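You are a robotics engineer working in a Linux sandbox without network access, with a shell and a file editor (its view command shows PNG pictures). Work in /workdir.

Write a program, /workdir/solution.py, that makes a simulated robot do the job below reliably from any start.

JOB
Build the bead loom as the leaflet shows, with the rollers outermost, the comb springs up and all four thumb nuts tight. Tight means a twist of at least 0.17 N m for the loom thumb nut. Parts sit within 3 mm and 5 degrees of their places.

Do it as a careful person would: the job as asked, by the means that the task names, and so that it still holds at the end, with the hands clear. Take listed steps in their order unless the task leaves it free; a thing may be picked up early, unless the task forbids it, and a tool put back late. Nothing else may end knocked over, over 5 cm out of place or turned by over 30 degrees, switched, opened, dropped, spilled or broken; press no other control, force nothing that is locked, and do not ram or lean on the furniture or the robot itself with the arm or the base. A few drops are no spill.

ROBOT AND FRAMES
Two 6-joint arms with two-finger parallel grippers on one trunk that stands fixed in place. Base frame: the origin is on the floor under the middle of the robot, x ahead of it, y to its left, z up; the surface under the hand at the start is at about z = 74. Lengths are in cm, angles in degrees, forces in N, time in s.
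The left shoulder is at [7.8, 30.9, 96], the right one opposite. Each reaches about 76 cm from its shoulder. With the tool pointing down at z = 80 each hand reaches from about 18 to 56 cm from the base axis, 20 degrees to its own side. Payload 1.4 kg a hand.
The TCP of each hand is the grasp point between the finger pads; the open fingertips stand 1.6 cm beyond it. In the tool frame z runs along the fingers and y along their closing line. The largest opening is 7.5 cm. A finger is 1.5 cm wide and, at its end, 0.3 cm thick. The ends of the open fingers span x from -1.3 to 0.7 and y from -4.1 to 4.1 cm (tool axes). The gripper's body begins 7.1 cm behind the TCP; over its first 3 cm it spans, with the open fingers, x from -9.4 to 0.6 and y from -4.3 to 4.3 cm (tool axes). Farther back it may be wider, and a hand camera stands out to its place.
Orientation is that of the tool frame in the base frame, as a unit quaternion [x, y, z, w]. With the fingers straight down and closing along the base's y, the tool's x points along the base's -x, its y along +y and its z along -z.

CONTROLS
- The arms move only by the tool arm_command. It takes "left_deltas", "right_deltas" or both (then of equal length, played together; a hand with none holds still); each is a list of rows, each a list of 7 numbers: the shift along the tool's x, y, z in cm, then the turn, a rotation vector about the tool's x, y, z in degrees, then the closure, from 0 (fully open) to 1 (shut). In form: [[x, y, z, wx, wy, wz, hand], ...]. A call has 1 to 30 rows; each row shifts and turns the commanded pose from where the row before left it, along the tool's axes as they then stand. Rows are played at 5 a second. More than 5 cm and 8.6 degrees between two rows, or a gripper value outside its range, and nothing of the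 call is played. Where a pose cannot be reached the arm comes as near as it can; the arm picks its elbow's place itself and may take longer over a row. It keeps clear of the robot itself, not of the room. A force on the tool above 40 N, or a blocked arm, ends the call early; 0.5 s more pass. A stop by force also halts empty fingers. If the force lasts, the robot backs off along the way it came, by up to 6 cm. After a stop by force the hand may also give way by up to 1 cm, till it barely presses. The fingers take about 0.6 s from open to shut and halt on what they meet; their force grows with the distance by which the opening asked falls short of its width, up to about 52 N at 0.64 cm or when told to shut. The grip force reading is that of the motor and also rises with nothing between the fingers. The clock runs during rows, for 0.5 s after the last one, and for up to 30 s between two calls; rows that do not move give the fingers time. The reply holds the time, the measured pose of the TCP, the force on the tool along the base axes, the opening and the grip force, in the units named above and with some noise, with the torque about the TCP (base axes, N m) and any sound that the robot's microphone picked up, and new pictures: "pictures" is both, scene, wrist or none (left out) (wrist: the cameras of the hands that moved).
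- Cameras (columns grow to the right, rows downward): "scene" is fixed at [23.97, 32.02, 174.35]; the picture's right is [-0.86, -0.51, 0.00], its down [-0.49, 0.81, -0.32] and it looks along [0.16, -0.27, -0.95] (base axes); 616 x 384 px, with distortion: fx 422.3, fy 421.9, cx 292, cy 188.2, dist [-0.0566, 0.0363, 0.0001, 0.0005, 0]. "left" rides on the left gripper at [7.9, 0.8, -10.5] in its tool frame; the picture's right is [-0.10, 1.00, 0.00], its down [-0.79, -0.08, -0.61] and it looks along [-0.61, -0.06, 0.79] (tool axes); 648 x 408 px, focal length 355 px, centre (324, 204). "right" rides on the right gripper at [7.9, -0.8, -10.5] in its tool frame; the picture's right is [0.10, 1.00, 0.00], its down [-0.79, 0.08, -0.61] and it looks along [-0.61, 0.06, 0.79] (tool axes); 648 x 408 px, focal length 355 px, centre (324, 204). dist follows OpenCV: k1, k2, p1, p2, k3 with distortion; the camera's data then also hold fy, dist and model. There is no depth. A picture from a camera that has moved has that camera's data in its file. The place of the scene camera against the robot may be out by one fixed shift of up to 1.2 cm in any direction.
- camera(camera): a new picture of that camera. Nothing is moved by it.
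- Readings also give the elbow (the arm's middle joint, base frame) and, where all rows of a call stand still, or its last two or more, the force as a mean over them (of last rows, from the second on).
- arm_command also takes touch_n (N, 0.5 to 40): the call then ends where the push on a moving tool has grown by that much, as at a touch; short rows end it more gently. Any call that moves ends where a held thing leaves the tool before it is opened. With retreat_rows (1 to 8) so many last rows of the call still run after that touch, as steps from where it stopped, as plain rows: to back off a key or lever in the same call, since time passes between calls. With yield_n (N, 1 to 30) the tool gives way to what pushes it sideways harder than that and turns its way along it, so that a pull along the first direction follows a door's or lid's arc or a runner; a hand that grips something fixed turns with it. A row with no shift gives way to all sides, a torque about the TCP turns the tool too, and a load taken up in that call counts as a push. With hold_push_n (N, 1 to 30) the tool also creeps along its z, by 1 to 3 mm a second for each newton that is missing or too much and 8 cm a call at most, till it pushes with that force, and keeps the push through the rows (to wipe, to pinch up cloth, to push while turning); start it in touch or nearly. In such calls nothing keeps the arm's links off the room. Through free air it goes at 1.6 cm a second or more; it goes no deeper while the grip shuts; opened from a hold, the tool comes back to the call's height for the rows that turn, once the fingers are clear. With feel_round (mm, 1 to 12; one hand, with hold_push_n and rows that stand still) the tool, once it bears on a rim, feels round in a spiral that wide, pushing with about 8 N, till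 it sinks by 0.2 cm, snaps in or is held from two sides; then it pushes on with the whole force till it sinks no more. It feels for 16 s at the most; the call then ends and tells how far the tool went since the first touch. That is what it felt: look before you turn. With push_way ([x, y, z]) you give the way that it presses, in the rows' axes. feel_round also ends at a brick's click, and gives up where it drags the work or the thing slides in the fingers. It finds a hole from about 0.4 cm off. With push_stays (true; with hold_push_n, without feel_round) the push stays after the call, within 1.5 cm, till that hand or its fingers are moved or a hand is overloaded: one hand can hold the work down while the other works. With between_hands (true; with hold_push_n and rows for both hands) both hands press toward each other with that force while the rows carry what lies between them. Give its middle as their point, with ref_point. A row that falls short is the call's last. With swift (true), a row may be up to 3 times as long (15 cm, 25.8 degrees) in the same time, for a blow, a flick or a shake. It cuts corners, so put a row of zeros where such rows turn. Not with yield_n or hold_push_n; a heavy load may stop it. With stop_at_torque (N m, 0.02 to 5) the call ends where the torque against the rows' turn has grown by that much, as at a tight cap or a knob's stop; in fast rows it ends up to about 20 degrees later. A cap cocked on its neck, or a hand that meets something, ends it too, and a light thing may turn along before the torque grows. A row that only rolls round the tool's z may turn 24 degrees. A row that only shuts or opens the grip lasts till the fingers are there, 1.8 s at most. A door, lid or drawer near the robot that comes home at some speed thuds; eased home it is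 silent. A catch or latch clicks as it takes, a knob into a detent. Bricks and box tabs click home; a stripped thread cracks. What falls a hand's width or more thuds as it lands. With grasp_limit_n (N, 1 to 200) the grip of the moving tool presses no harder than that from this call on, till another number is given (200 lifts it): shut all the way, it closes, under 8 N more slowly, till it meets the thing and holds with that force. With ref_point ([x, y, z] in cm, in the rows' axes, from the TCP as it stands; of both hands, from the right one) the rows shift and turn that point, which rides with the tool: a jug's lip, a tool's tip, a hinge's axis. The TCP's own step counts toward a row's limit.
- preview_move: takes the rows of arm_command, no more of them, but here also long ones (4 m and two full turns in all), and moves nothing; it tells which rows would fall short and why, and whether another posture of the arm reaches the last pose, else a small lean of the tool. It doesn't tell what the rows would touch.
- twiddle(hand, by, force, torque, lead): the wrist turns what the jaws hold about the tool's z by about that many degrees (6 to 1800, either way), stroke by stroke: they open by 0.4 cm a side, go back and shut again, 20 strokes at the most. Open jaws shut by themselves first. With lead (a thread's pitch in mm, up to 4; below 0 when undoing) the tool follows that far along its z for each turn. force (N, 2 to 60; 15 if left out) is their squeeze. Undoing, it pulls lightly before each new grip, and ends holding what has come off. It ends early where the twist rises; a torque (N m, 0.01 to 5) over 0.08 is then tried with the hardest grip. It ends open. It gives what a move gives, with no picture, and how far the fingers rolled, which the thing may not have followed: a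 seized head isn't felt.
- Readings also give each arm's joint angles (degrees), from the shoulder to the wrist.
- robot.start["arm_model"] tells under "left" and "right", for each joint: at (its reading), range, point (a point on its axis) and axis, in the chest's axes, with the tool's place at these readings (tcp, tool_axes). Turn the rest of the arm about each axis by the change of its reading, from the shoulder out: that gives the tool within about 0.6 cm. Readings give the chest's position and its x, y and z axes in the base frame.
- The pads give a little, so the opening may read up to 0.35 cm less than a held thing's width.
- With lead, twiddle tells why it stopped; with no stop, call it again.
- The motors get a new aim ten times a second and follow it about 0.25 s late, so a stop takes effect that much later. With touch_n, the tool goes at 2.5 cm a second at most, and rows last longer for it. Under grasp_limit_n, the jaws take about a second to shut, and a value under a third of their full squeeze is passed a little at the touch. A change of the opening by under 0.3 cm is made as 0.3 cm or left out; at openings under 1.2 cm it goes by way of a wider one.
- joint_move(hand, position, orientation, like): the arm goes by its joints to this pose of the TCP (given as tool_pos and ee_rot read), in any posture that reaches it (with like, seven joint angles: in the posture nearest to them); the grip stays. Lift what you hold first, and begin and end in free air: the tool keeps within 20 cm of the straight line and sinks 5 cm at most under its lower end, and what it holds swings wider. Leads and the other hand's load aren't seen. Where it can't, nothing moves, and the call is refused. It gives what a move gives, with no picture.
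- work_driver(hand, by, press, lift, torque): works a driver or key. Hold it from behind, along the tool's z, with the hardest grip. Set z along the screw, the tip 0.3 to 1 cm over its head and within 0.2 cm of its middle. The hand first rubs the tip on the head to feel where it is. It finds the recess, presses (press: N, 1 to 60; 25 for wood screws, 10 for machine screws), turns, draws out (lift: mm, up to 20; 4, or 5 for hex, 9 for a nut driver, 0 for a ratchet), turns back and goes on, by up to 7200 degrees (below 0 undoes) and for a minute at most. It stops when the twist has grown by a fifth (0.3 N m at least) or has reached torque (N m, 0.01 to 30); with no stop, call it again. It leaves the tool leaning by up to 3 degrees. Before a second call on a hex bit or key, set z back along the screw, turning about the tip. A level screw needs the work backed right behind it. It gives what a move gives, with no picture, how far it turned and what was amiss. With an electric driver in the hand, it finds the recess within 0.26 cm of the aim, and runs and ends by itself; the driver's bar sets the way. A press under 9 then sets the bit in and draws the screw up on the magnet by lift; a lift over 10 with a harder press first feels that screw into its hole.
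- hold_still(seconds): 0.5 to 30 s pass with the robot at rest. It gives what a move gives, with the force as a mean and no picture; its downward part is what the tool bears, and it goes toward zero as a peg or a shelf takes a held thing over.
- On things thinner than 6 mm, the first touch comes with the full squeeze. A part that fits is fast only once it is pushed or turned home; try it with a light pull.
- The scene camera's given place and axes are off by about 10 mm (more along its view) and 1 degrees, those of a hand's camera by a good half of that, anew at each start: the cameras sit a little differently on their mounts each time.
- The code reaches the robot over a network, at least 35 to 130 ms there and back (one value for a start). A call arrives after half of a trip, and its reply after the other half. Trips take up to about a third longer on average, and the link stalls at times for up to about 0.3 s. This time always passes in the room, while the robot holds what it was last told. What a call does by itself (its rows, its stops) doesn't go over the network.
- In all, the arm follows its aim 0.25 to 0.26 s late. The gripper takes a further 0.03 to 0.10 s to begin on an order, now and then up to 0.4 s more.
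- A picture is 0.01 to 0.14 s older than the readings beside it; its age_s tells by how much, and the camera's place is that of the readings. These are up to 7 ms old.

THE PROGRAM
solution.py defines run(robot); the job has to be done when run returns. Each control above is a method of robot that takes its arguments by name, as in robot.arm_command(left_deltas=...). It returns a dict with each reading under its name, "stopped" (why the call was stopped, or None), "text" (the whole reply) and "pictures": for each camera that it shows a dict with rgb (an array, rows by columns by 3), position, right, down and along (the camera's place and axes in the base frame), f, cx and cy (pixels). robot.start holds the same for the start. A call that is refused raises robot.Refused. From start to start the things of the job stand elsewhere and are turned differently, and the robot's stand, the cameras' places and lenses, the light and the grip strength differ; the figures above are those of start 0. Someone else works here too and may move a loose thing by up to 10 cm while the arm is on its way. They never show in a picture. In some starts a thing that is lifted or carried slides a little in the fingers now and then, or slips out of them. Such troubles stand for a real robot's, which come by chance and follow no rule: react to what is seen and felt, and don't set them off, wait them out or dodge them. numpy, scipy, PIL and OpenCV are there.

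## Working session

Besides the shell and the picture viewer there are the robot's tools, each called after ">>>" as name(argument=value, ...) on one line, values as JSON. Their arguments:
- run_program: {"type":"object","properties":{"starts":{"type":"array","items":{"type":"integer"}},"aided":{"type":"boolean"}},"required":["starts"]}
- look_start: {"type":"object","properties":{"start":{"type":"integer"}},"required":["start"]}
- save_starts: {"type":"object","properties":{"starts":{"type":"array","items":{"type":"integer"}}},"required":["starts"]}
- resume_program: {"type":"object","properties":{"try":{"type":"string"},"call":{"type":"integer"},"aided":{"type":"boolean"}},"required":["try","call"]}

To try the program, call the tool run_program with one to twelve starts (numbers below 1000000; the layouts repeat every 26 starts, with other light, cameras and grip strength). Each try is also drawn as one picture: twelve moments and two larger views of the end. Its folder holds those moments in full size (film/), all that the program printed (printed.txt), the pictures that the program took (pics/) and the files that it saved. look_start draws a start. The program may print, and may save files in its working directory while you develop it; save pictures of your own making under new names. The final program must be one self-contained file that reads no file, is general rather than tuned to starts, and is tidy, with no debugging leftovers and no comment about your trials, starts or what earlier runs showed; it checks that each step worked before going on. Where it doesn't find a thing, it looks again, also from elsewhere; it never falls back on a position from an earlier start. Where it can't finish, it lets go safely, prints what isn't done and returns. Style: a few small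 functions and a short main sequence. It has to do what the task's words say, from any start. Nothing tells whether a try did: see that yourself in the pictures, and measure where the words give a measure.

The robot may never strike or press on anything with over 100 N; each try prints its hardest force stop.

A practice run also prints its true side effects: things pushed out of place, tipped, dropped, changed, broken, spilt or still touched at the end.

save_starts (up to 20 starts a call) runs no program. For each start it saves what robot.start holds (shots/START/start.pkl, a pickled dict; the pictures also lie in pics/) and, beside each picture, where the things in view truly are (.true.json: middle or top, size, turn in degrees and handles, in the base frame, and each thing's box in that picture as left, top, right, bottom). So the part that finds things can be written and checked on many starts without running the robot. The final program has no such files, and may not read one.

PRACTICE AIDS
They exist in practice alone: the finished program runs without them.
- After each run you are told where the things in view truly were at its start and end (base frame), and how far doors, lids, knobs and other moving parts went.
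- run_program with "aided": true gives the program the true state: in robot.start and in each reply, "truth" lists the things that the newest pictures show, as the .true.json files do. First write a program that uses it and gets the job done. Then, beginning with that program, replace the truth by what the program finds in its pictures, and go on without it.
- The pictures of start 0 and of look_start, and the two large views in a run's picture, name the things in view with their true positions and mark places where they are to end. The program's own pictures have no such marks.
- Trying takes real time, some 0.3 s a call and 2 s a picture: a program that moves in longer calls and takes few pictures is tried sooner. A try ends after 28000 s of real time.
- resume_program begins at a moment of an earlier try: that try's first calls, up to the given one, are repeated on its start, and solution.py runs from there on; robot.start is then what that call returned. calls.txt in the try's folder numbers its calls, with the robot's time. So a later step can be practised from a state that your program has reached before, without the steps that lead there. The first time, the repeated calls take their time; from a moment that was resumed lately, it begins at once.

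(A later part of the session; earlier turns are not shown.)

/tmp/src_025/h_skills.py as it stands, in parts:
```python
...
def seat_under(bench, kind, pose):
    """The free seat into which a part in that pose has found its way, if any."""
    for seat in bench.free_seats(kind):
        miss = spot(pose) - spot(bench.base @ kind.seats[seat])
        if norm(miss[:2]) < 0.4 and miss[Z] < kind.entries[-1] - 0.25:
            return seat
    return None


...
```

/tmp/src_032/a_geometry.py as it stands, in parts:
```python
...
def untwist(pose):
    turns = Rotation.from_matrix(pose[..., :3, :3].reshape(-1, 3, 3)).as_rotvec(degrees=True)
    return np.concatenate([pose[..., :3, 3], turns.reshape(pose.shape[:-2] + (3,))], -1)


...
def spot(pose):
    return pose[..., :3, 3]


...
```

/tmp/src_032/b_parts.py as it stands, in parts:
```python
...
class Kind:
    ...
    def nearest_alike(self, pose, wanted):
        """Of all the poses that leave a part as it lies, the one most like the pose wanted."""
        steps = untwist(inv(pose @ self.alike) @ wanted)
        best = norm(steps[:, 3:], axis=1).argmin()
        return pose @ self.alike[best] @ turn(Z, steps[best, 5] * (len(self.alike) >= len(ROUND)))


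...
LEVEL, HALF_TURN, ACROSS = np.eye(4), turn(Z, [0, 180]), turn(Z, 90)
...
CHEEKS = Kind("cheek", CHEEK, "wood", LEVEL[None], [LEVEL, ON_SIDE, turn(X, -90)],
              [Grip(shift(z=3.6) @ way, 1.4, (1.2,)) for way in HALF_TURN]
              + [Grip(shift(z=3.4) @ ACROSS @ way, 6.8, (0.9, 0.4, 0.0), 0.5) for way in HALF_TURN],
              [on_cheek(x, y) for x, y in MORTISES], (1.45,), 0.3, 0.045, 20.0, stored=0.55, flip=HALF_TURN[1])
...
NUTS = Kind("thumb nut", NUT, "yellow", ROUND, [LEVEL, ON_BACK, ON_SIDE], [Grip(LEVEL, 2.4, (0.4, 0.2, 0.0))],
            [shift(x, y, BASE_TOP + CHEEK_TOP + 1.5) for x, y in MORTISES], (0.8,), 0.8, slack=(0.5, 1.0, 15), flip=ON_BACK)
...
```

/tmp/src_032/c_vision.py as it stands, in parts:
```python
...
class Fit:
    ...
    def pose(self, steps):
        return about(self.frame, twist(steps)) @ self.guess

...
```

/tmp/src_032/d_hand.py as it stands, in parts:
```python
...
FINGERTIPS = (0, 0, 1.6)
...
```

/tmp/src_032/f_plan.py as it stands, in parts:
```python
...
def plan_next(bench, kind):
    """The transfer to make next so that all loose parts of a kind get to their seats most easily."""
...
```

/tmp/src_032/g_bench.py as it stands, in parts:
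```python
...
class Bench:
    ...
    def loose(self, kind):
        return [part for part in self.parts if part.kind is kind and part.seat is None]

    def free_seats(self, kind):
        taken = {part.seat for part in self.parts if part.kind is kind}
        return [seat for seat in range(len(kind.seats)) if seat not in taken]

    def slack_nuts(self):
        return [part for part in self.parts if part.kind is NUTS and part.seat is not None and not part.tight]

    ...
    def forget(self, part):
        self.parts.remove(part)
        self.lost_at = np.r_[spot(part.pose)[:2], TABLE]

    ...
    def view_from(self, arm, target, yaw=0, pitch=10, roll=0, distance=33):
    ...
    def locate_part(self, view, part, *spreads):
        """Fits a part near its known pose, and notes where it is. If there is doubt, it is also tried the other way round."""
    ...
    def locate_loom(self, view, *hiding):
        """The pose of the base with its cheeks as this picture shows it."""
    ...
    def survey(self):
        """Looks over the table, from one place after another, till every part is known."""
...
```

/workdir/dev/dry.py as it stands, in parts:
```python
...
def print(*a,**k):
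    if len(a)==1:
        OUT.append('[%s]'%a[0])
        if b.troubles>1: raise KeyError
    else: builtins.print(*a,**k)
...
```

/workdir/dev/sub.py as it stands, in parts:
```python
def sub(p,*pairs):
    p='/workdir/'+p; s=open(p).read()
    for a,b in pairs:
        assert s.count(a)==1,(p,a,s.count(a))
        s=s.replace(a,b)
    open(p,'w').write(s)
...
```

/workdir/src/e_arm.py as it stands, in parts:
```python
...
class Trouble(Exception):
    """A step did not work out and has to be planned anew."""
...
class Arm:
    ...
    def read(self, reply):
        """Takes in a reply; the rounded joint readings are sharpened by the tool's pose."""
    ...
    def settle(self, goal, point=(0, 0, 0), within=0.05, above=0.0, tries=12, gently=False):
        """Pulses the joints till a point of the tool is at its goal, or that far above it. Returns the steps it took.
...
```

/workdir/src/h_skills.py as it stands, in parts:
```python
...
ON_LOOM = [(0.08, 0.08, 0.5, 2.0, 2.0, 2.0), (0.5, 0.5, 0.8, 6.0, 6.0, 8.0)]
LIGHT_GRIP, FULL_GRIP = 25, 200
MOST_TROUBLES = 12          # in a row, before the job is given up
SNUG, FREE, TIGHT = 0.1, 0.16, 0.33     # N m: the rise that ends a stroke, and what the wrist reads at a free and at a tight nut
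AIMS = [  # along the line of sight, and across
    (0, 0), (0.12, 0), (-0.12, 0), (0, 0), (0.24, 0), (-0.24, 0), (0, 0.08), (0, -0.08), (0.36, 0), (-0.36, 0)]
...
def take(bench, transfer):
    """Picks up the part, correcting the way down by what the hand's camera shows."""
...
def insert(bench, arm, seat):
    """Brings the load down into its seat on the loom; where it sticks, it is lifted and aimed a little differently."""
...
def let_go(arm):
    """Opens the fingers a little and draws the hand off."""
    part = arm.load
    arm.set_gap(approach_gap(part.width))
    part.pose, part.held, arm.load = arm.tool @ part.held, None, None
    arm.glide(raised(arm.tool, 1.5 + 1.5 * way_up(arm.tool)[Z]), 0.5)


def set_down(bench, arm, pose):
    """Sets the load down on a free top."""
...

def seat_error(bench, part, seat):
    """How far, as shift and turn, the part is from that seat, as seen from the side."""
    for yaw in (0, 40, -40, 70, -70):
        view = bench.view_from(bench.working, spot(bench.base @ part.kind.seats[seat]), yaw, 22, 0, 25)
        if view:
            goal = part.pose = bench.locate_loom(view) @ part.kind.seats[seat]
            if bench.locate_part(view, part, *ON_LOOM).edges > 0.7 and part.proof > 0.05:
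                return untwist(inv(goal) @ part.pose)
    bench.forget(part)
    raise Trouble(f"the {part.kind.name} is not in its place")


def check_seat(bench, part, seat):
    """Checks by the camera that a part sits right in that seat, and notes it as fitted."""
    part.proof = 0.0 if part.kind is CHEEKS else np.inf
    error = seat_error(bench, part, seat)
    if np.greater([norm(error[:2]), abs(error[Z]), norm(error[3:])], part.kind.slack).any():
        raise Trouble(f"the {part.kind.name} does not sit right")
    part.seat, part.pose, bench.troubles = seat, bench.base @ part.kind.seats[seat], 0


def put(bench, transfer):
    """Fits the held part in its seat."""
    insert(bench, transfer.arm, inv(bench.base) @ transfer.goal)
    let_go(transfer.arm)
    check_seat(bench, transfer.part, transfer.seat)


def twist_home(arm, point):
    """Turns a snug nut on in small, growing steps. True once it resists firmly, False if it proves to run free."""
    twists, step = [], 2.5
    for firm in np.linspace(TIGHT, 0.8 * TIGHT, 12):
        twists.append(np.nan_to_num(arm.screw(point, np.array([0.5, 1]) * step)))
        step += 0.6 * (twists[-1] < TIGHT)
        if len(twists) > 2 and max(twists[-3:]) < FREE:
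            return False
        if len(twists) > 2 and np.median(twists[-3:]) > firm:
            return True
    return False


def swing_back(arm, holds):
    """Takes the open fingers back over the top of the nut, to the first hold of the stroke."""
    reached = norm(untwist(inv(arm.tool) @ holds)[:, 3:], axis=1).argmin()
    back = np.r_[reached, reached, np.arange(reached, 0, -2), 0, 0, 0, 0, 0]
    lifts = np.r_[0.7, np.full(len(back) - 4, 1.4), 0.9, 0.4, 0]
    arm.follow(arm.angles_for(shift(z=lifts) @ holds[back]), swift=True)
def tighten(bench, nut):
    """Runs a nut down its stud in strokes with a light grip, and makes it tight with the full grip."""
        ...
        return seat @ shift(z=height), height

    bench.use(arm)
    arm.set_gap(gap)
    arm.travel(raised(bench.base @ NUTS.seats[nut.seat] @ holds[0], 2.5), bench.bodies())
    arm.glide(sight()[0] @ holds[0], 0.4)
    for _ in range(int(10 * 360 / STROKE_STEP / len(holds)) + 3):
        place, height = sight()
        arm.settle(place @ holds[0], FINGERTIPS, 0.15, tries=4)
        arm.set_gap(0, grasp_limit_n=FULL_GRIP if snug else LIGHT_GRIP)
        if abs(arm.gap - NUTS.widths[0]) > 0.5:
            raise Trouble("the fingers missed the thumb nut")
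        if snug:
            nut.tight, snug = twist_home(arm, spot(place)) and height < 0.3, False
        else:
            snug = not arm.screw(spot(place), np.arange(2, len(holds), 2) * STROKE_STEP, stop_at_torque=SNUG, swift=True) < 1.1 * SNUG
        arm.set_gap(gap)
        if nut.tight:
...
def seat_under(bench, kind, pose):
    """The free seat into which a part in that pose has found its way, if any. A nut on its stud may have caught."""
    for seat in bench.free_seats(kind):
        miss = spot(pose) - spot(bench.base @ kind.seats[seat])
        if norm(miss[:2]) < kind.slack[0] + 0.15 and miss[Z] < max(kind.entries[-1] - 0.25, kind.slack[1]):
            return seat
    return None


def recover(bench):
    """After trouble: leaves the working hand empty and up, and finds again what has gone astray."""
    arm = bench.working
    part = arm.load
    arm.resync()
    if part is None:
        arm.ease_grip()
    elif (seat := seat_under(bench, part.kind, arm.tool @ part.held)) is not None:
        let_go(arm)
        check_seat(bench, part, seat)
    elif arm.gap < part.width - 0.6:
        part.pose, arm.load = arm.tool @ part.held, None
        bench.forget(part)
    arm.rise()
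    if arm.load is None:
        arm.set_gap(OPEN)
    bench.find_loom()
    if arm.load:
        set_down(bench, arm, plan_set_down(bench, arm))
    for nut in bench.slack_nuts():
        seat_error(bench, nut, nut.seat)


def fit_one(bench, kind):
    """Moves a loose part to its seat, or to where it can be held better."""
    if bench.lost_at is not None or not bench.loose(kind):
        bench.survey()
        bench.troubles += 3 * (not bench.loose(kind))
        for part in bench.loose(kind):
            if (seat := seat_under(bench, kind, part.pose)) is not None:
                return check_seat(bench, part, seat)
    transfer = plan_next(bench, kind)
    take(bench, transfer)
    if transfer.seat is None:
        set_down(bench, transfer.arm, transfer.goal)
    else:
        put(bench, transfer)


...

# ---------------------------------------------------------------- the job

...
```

```bash
cd /workdir && python3 - <<'E'
exec(open('dev/sub.py').read())
s=open('src/h_skills.py').read()
a=s.index("def seat_error("); b=s.index("def twist_home(")
s=s[:a]+'''def check_seat(bench, part, seat):
    """Looks at a part from the side and notes it as fitted if it sits right; two clear pictures have to speak against it."""
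    kind, good, bad = part.kind, 0, 0
    part.seat, part.proof, seen = None, 0.0 if kind is CHEEKS else np.inf, None
    for yaw in (0, 40, -40, 70, -70):
        if bad >= 2 or not (view := bench.view_from(bench.working, spot(bench.base @ kind.seats[seat]), yaw, 22, 0, 25)):
            continue
        goal = bench.locate_loom(view) @ kind.seats[seat]
        part.pose = max(goal @ HALF_TURN, key=lambda pose: pose[:3, X] @ part.pose[:3, X])
        match = bench.locate_part(view, part, *ON_LOOM)
        if match.good and part.proof > 0.05:
            seen, weight = part.pose, 1 if match.edges > 0.7 else 0.5
            error = untwist(inv(goal) @ kind.nearest_alike(seen, goal))
            if np.greater([norm(error[:2]), abs(error[Z]), norm(error[3:])], kind.slack).any():
                bad += weight
            elif (good := good + weight) >= 1:
                part.seat, part.pose = seat, bench.base @ kind.seats[seat]
                return
    if seen is None:
        bench.forget(part)
    else:
        part.pose = seen
    raise Trouble(f"the {kind.name} does not sit right")


def put(bench, transfer):
    """Fits the held part in its seat."""
    insert(bench, transfer.arm, inv(bench.base) @ transfer.goal)
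    let_go(transfer.arm)
    check_seat(bench, transfer.part, transfer.seat)
    bench.troubles = 0


'''+s[b:]
a=s.index("def fit_one("); b=s.index("# ---------------------------------------------------------------- the job")
s=s[:a]+'''def advance(bench, kind):
    """Tightens a nut, or moves a loose part to its seat or to where it can be held better."""
    if bench.lost_at is not None or not (bench.loose(kind) or bench.slack_nuts()):
        bench.survey()
        bench.troubles += 3 * (not bench.loose(kind))
    for nut in bench.loose(NUTS):
        nut.seat = seat_under(bench, NUTS, nut.pose)    # on its stud it may have caught, so it is never lifted from there
    if bench.slack_nuts():
        tighten(bench, bench.slack_nuts()[0])
        return
    transfer = plan_next(bench, kind)
    take(bench, transfer)
    if transfer.seat is None:
        set_down(bench, transfer.arm, transfer.goal)
    else:
        put(bench, transfer)


def fit_all(bench, kind):
    """Fits every part of a kind; whatever goes wrong is cleared up and planned anew. True if all are in."""
    troubled = False
    for arm in bench.arms:
        arm.setbacks.clear()
    for _ in range(MOST_STEPS):
        if not (troubled or bench.free_seats(kind) or bench.slack_nuts()):
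            return True
        if bench.troubles > MOST_TROUBLES:
            break
        try:
            if troubled:
                recover(bench)
            else:
                advance(bench, kind)
            troubled = False
        except (Trouble, bench.robot.Refused) as trouble:
            print(f"{kind.name}: {trouble}")
            bench.working.setbacks.append(bench.working.tool)
            troubled, bench.troubles = True, bench.troubles + 1
    return False


'''+s[b:]
open('src/h_skills.py','w').write(s)
sub('src/h_skills.py',("        seat_error(bench, nut, nut.seat)\n","        check_seat(bench, nut, nut.seat)\n"),
(" if any. A nut on its stud may have caught.\"\"\""," if any.\"\"\""),
("MOST_TROUBLES = 12          # in a row, before the job is given up\n","MOST_TROUBLES = 12          # in a row, before the job is given up\nMOST_STEPS = 70             # for the parts of one kind\n"),
("        arm.settle(place @ holds[0], FINGERTIPS, 0.15, tries=4)\n","        arm.settle(NUTS.nearest_alike(place, arm.tool @ inv(holds[0])) @ holds[0], FINGERTIPS, 0.15, tries=4)\n"))
E
awk 'length>120 {print FILENAME":"FNR": "length}' src/*.py | wc -l; cat dev/dry.py | head -50
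```

```text
54
# ideal arm + ideal vision: dry.py starts...
exec(open('/workdir/dev/lib.py').read()); exec(open('/workdir/dev/lay.py').read())
N=[0]; V='-v' in sys.argv
def play(s,commands,closures=None,**o):
    N[0]+=1; c=np.array(commands)[-1]; assert np.isfinite(np.array(commands)).all(),'nan command'
    s.command=c.copy(); s.motors=s.aim if getattr(s,'aim',None) is not None else s.motors; s.aim=None
    if closures is not None: s.closure=float(np.ravel(closures)[-1]); s.gap=max(OPEN*(1-s.closure),WIDTH[0] if s.closure==1 else 0)
Arm.play=play; Arm.angles=property(lambda s:s.motors); Arm.resync=lambda s:None
_follow=Arm.follow
def follow(s,path,**o):
    if len(path): s.aim=np.array(path)[-1].copy()
    return _follow(s,path,**o)
Arm.follow=follow
def pulse(s,ch): N[0]+=1; s.motors=s.motors+ch; s.command=s.motors.copy()
Arm.pulse=pulse
WIDTH=[0]
_travel=Arm.travel
def travel(s,goal,bodies):
    _travel(s,goal,bodies); assert norm(spot(s.tool)-spot(goal))<.3,('travel',spot(s.tool),spot(goal))
Arm.travel=travel
def lower(arm,goal,entry,push,floor=-1): arm.motors=arm.angles_for(shift(z=max(floor,0))@goal@inv(arm.load.held)); arm.command=arm.motors.copy(); N[0]+=8
class FV:
    def locate(s,shape,colour,guess,*a,**k): return Match(guess,100,1,1,0.5)
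    def locate_within(s,shape,colour,guess,*a,**k): return Match(guess,100,1,1,0.9)
Arm.look=lambda s:FV()
_take=take
import builtins
def print(*a,**k):
    if len(a)==1:
        OUT.append('[%s]'%a[0])
        if b.troubles>1: raise KeyError
    else: builtins.print(*a,**k)
_fa=fit_all
def fit_all(*a):
    try: return _fa(*a)
    except KeyError: return False
def take(b,t):
    sk=norm(untwist(inv(t.pick@t.held)@t.part.pose)[3:]); OUT.append('skew%.0f'%sk if sk>1 else 'tight' if t.gap-t.width<1 and t.width<6 else ''); OUT.append('E' if t.width>6 else '')
    WIDTH[0]=t.width; OUT.append('%s%s%s(%.1f)'%(t.part.kind.name[:3].upper() if t.seat is None else '',t.arm.name[0],'' if t.seat is None else t.seat,t.cost)); return _take(b,t)
def start_thread(b,a): return True
def tighten(b,n):
    arm,h=plan_stroke(b,n); n.tight=True; OUT.append('<%s %d/%d>'%(arm.name[0],angle_between(h[0][:3,2],np.array([0,0,-1])).round(),(len(h)-1)*7.5))
for st in map(int,[a for a in sys.argv[1:] if a!='-v']):
    r=Rob(); r.start=pickle.load(open('/workdir/shots/%d/start.pkl'%st,'rb')); b=Bench(r); b.base,b.parts=layout(st); b.base=b.room=b.base@HALF_TURN[int(b.base[X,X]<0)]; t0=time.time(); OUT=[]
    b.survey=lambda:None; b.working=b.arms[0]; N[0]=0
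    cs=[p for p in b.parts if p.kind is CHEEKS]; d=spot(cs[0].pose)-spot(cs[1].pose); b.rack=shift(*np.mean([spot(p.pose) for p in cs],0)[:2],TABLE)@turn(Z,np.degrees(np.arctan2(d[1],d[0]))+90); b.tray=b.base@shift(-5,-31.75)
    for k in KINDS:
        OUT.append('|')
        for i in range(len(b.loose(k))):
            pass
```

```bash
cd /workdir && rm -rf /tmp/src_pre && cp -r src /tmp/src_pre && awk 'length>120 {print FILENAME":"FNR":"$0}' src/*.py | sed 's#src/##; s#\.py##' ; python3 - <<'E'
import ast,glob
s=''.join(open(f).read() for f in sorted(glob.glob('/workdir/src/*.py')))
t=ast.parse(s)
print([n.name for n in ast.walk(t) if isinstance(n,(ast.FunctionDef,ast.ClassDef)) and not ast.get_docstring(n)])
names=[n.id for n in ast.walk(t) if isinstance(n,ast.Name) and isinstance(n.ctx,ast.Load)]+[n.attr for n in ast.walk(t) if isinstance(n,ast.Attribute) and isinstance(n.ctx,ast.Load)]
defs=[n.name for n in ast.walk(t) if isinstance(n,(ast.FunctionDef,ast.ClassDef))]+[n.id for n in ast.walk(t) if isinstance(n,ast.Name) and isinstance(n.ctx,ast.Store)]+[n.attr for n in ast.walk(t) if isinstance(n,ast.Attribute) and isinstance(n.ctx,ast.Store)]
print('unused',sorted(set(defs)-set(names)))
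E
```

```text
b_parts:17:], trim=[np.vstack([rod(0.3, CHEEK_TOP, 6.33, 16), circle(0.2, 6.47, 16)])], rims=[circle(0.32, CHEEK_TOP, 10)], bevel=0.025)
b_parts:26:TRAY = Shape([box(5.2, 10.3, (0, 0.4)), box((3.8, 5.2), 10.3, (0.4, 1.9)), box((-5.2, -3.8), 10.3, (0.4, 1.9))], step=0.5)
b_parts:63:                   for grip in self.grips for rank, reach in enumerate(grip.reaches) for angle in np.arange(0, 360, 7.5)]
b_parts:97:             + [Grip(shift(x, 0, 0.5) @ turn(X, way), 1.0, (0.35, 0.05), 3 * x - 12) for x in (4.5, 4.9) for way in (-90, 90)],
b_parts:103:            [shift(x, y, BASE_TOP + CHEEK_TOP + 1.5) for x, y in MORTISES], (0.8,), 0.8, slack=(0.5, 1.0, 15), flip=ON_BACK)
b_parts:112:                 [carry(CHEEKS.seats[seat], CHEEK.rims[0]) if seat in seats else rim for seat, rim in enumerate(BASE.rims)], 0.35)
c_vision:48:        return self.seen >= 12 and self.edges > 0.55 and self.colour > (0.35 if self.edges > 0.8 and self.seen > 50 else 0.6)
c_vision:142:        """Finds a body near a guess. The spread is the doubt in shift and turn, along the axes of a pose or the world's."""
c_vision:185:        """For the edge samples that show: pixels, normals, shift along these for each step, and which are sure to stand out."""
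c_vision:211:        """The step near by that lays most edges on edges of the picture, looking farthest where the fit is held least."""
c_vision:219:            steps = np.vstack([steps, steps[RANDOM.integers(len(steps), size=1500)] + RANDOM.normal(size=(1500, 6)) @ scatter * width])
c_vision:242:        closeness = (np.exp(-(misses / 0.9) ** 2) * np.clip((contrast - 3) / 4, 0, 1)).mean() - 0.04 * step @ prior @ step / len(sure)
d_hand:19:WRIST_POINTS = np.vstack([circle(4.5, z, 12) for z in np.arange(-26, -10, 2.5)] + [circle(7.0, -16.6, 16)]) - [4.4, 0, 0]
d_hand:74:                found.append((view, outline[contrast > 8], (places + offsets[:, None] * normals)[contrast > 8], normals[contrast > 8]))
d_hand:75:            fit = least_squares(lambda s: np.concatenate([((pixels(s, v, o) - p) * n).sum(1) for v, o, p, n in found] + [0.2 * s / spread]),
e_arm:68:    rest = [shoulder, elbow, lean - shoulder - elbow, -np.arcsin(np.clip(m[..., 1, 2], -1, 1)), np.arctan2(m[..., 1, 0], m[..., 1, 1])]
e_arm:90:    """Distance to the nearest joint limit, of which a straight elbow is the worst; negative beyond it or out of reach."""
e_arm:100:    costs = (left ** 2).sum(1) + (changes * (effort @ changes)).sum((1, 2)) + 0.15 * ((slopes * KICK_SCATTER) ** 2).sum((1, 2))
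e_arm:171:                if max(norm(steps[:, :3], axis=1).max() / 4.9, norm(steps[:, 3:], axis=1).max() / 8.5) < 1 + 2 * ("swift" in options):
e_arm:189:        """Commands that take the joints along a path: they lead by the friction, and make the tool bear down with that force."""
e_arm:243:        kick = np.where(way != 0, way * (self.kicks[sides] + 2 * (friction(start) - FRICTION)) + change / KICK_GAIN, PRELOAD)
e_arm:252:        self.check(self.play([command + SHOULDER * (np.sign(depth) * friction(command) + depth / drop * share) for share in (0, 0.5, 1, 1)]))
e_arm:292:        self.play([self.angles + PRELOAD - DROOP] * 4, np.repeat([self.closure, np.clip(1 - gap / OPEN, 0, 1)], 2), **options)
e_arm:328:            ways = [self.across([up[-1], middle * (1 - pull) + pull * np.r_[middle[0], FOLDED[1:4], middle[4:]], down[0]], points)
e_arm:333:        if norm(spot(forward(self.command) - forward(self.motors))) > 4 or abs(self.command - self.motors)[3:].max() > 7:
f_plan:10:AWKWARD_PICKS = [(0.6, 0.35, 0), (3, MARGIN, 20), (3, MARGIN, -20), (5, MARGIN, 40), (5, MARGIN, -40)]   # cost, margin, skew
f_plan:42:    """For each way to hold a part: its cost, the tool's pose, the gap on the way in, and the part's pose in the hand."""
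f_plan:51:        self.tools[better], self.gaps[better], self.held[better] = other.tools[better], other.gaps[better], other.held[better]
f_plan:75:    clouds = [carry(hold, hand_points(width + 0.1) + [[[x, 0, 0]] for x in (-0.25, 0.25)]) for hold, width in zip(kind.holds, kind.widths)]
f_plan:87:    costs = posture_costs(arm, tools, least_room, part.seat is not None) + ((sight - 38) / (40 if part.seat is None else 20)) ** 2
f_plan:204:        holds = turn(Z, -np.arange(0, 360, STROKE_STEP)) @ shift(z=0.013 * abs(lean) - 0.22) @ turn(Y, lean) @ DOWN @ shift(z=-1.6)
f_plan:207:            costs[usable] += np.where(clearance(carry(seat @ holds[usable], points), bench.bodies(nut)) > 0.1, 0, np.inf)
f_plan:221:    poses = (np.array(bench.free_places(part, part.kind.rests)).reshape(-1, 1, 4, 4) @ part.kind.alike).reshape(-1, 4, 4)
g_bench:33:    found = [np.argwhere(labels == label)[:, ::-1] for label in np.flatnonzero(np.bincount(labels.ravel()) >= least) if label]
g_bench:45:        poses = shift(places[:, X], places[:, Y], height) @ turn(Z, RANDOM.uniform(0, 360, 1500)) @ shift(*-middle[:2]) @ rest
g_bench:98:            known = any(np.allclose(part.kind.nearest_alike(pose, other), other) for other in poses if norm(spot(pose - other)) < 0.01)
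g_bench:105:        """Poses for righting a comb bar: on its edge, with one end over the side of the base to leave room for a finger."""
g_bench:106:        poses = [self.base @ shift(x, y, BASE_TOP) @ way @ ROCKING for x in (-3.7, 3.7) for y in (-6.3, 6.3) for way in HALF_TURN]
g_bench:165:            sightings.append((arm.angles, inv(view.eye) @ match.pose @ shift(*BASE.centre), np.linalg.cholesky(inv(spread)).T))
g_bench:195:        """Fits a part near its known pose, and notes where it is. If there is doubt, it is also tried the other way round."""
g_bench:238:                    match = find_on_patch(view, self.loom()[0], "wood", pixels, [LEVEL], TABLE, [], (2, 2, 0.3, 0.5, 0.5, 6))
g_bench:245:        pixels = np.argwhere(cv2.morphologyEx(view.masks["brown"].astype(np.uint8), cv2.MORPH_OPEN, np.ones((3, 3))))[:, ::-1]
g_bench:252:        others = [view.locate(shape, colour, first.pose @ shift(y=step), spread, self.bodies()) for step in (-pitch, pitch)]
g_bench:265:                self.rack = shift(*np.mean([spot(cheek.pose) for cheek in cheeks] - spot(self.rack @ RACK_SLOTS), 0)) @ self.rack
g_bench:271:        caps = [(CAP, shift(z=z) @ part.pose) for part in self.parts if part.kind is CAPS and part.seat is not None for z in (0, STUD_TIP)]
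g_bench:311:        inside = [(shape.distances(carry(inv(other), core)).min(1) < 0).mean() for shape, other in self.bodies() if shape is not TRAY]
g_bench:348:            if doubtful and (view := self.view_from(self.arm_near(doubtful[0].pose), spot(doubtful[0].pose), yaw, 20, 0, 28)):
h_skills:3:IN_HAND = [(0.04, 0.03, 0.04, 0.4, 0.3, 0.4), (0.2, 0.05, 0.2, 0.7, 0.7, 0.7), (0.3, 0.05, 0.3, 1, 4, 1), (1, 0.1, 1, 2, 18, 2)]
h_skills:8:SNUG, FREE, TIGHT = 0.1, 0.16, 0.33     # N m: the rise that ends a stroke, and what the wrist reads at a free and at a tight nut
h_skills:97:    cap = min((part for part in bench.parts if part.kind is CAPS), key=lambda part: norm(spot(part.pose) - spot(nut.pose)))
h_skills:191:    """Looks at a part from the side and notes it as fitted if it sits right; two clear pictures have to speak against it."""
h_skills:195:        if bad >= 2 or not (view := bench.view_from(bench.working, spot(bench.base @ kind.seats[seat]), yaw, 22, 0, 25)):
h_skills:271:            snug = not arm.screw(spot(place), np.arange(2, len(holds), 2) * STROKE_STEP, stop_at_torque=SNUG, swift=True) < 1.1 * SNUG
h_skills:319:        nut.seat = seat_under(bench, NUTS, nut.pose)    # on its stud it may have caught, so it is never lifted from there
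['untwist', 'shift', 'turn', 'rotate', 'carry', 'spot', 'angle_between', 'unit', 'circle', 'rod', 'Part', 'sample', 'hand_bodies', 'link_angles', 'wrist_turn', 'friction', 'eased', 'raised', 'approach_gap', 'height_over', 'run', '__init__', '_open_edges', '__post_init__', 'body', 'score', 'good', '__init__', 'project', 'on_plane', 'blurred', 'colour_share', 'may_hide', 'pose', 'pixels', 'nearness', '__init__', 'angles', 'tool', 'pose_at', 'angles_for', 'follow', 'rest', 'rise', 'across', 'check', 'improve', 'tables', 'cost', 'rest', '__init__', 'loose', 'free_seats', 'slack_nuts', 'bodies', 'forget', 'over_base', 'arm_near', 'park', 'view_from', 'on_table', 'missing', 'note_holders', 'is_new', 'sight', 'heights', 'enter', 'sight', 'note', 'misses']
unused ['_', '__init__', '__post_init__', 'run']
```

```bash
cd /workdir; wc -l src/*.py; awk 'length>120 {print FILENAME": "FNR": "length}' src/*.py | wc -l; ls runs | tail -5; diff -rq src /tmp/src_pre; cat dev/build.py
```

```text
  165 src/a_geometry.py
  129 src/b_parts.py
  246 src/c_vision.py
   85 src/d_hand.py
  362 src/e_arm.py
  230 src/f_plan.py
  350 src/g_bench.py
  394 src/h_skills.py
 1961 total
54
032_start89
032_start91
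032_start92
032_start96
032_start99
# usage: build.py main.py [state.pkl]  -> solution.py with dev hooks
import sys,glob,base64
s=''.join(open(f).read() for f in sorted(glob.glob('/workdir/src/*.py')))
if len(sys.argv)>1:
    s+='\n'+open('/workdir/dev/hooks.py').read()
    s+='\nSTATE=%s\n'%('pickle.loads(__import__("base64").b64decode(%r))'%base64.b64encode(open(sys.argv[2],'rb').read()) if len(sys.argv)>2 else None)
    s+='\njob=run\n'+open(sys.argv[1]).read()
    s+='''
def run(robot):
    try: main(Spy(robot))
    except Exception: log(traceback.format_exc())
    pickle.dump(PLAYS,open('plays.pkl','wb')); pickle.dump(MATCHES,open('matches.pkl','wb')); log('END real %.0f cpu %.0f'%(time.time()-T0,time.process_time()))
'''
open('/workdir/solution.py','w').write(s.rstrip()+'\n'); compile(s,'solution.py','exec')

if len(sys.argv)>1:
    import subprocess; r=subprocess.run('mkdir -p /tmp/smoke && cd /tmp/smoke && python3 -c "import runpy; runpy.run_path(\'/workdir/solution.py\')[\'log\'](1)"; python3 -m pyflakes /workdir/solution.py 2>/dev/null | grep undefined',shell=True)
```

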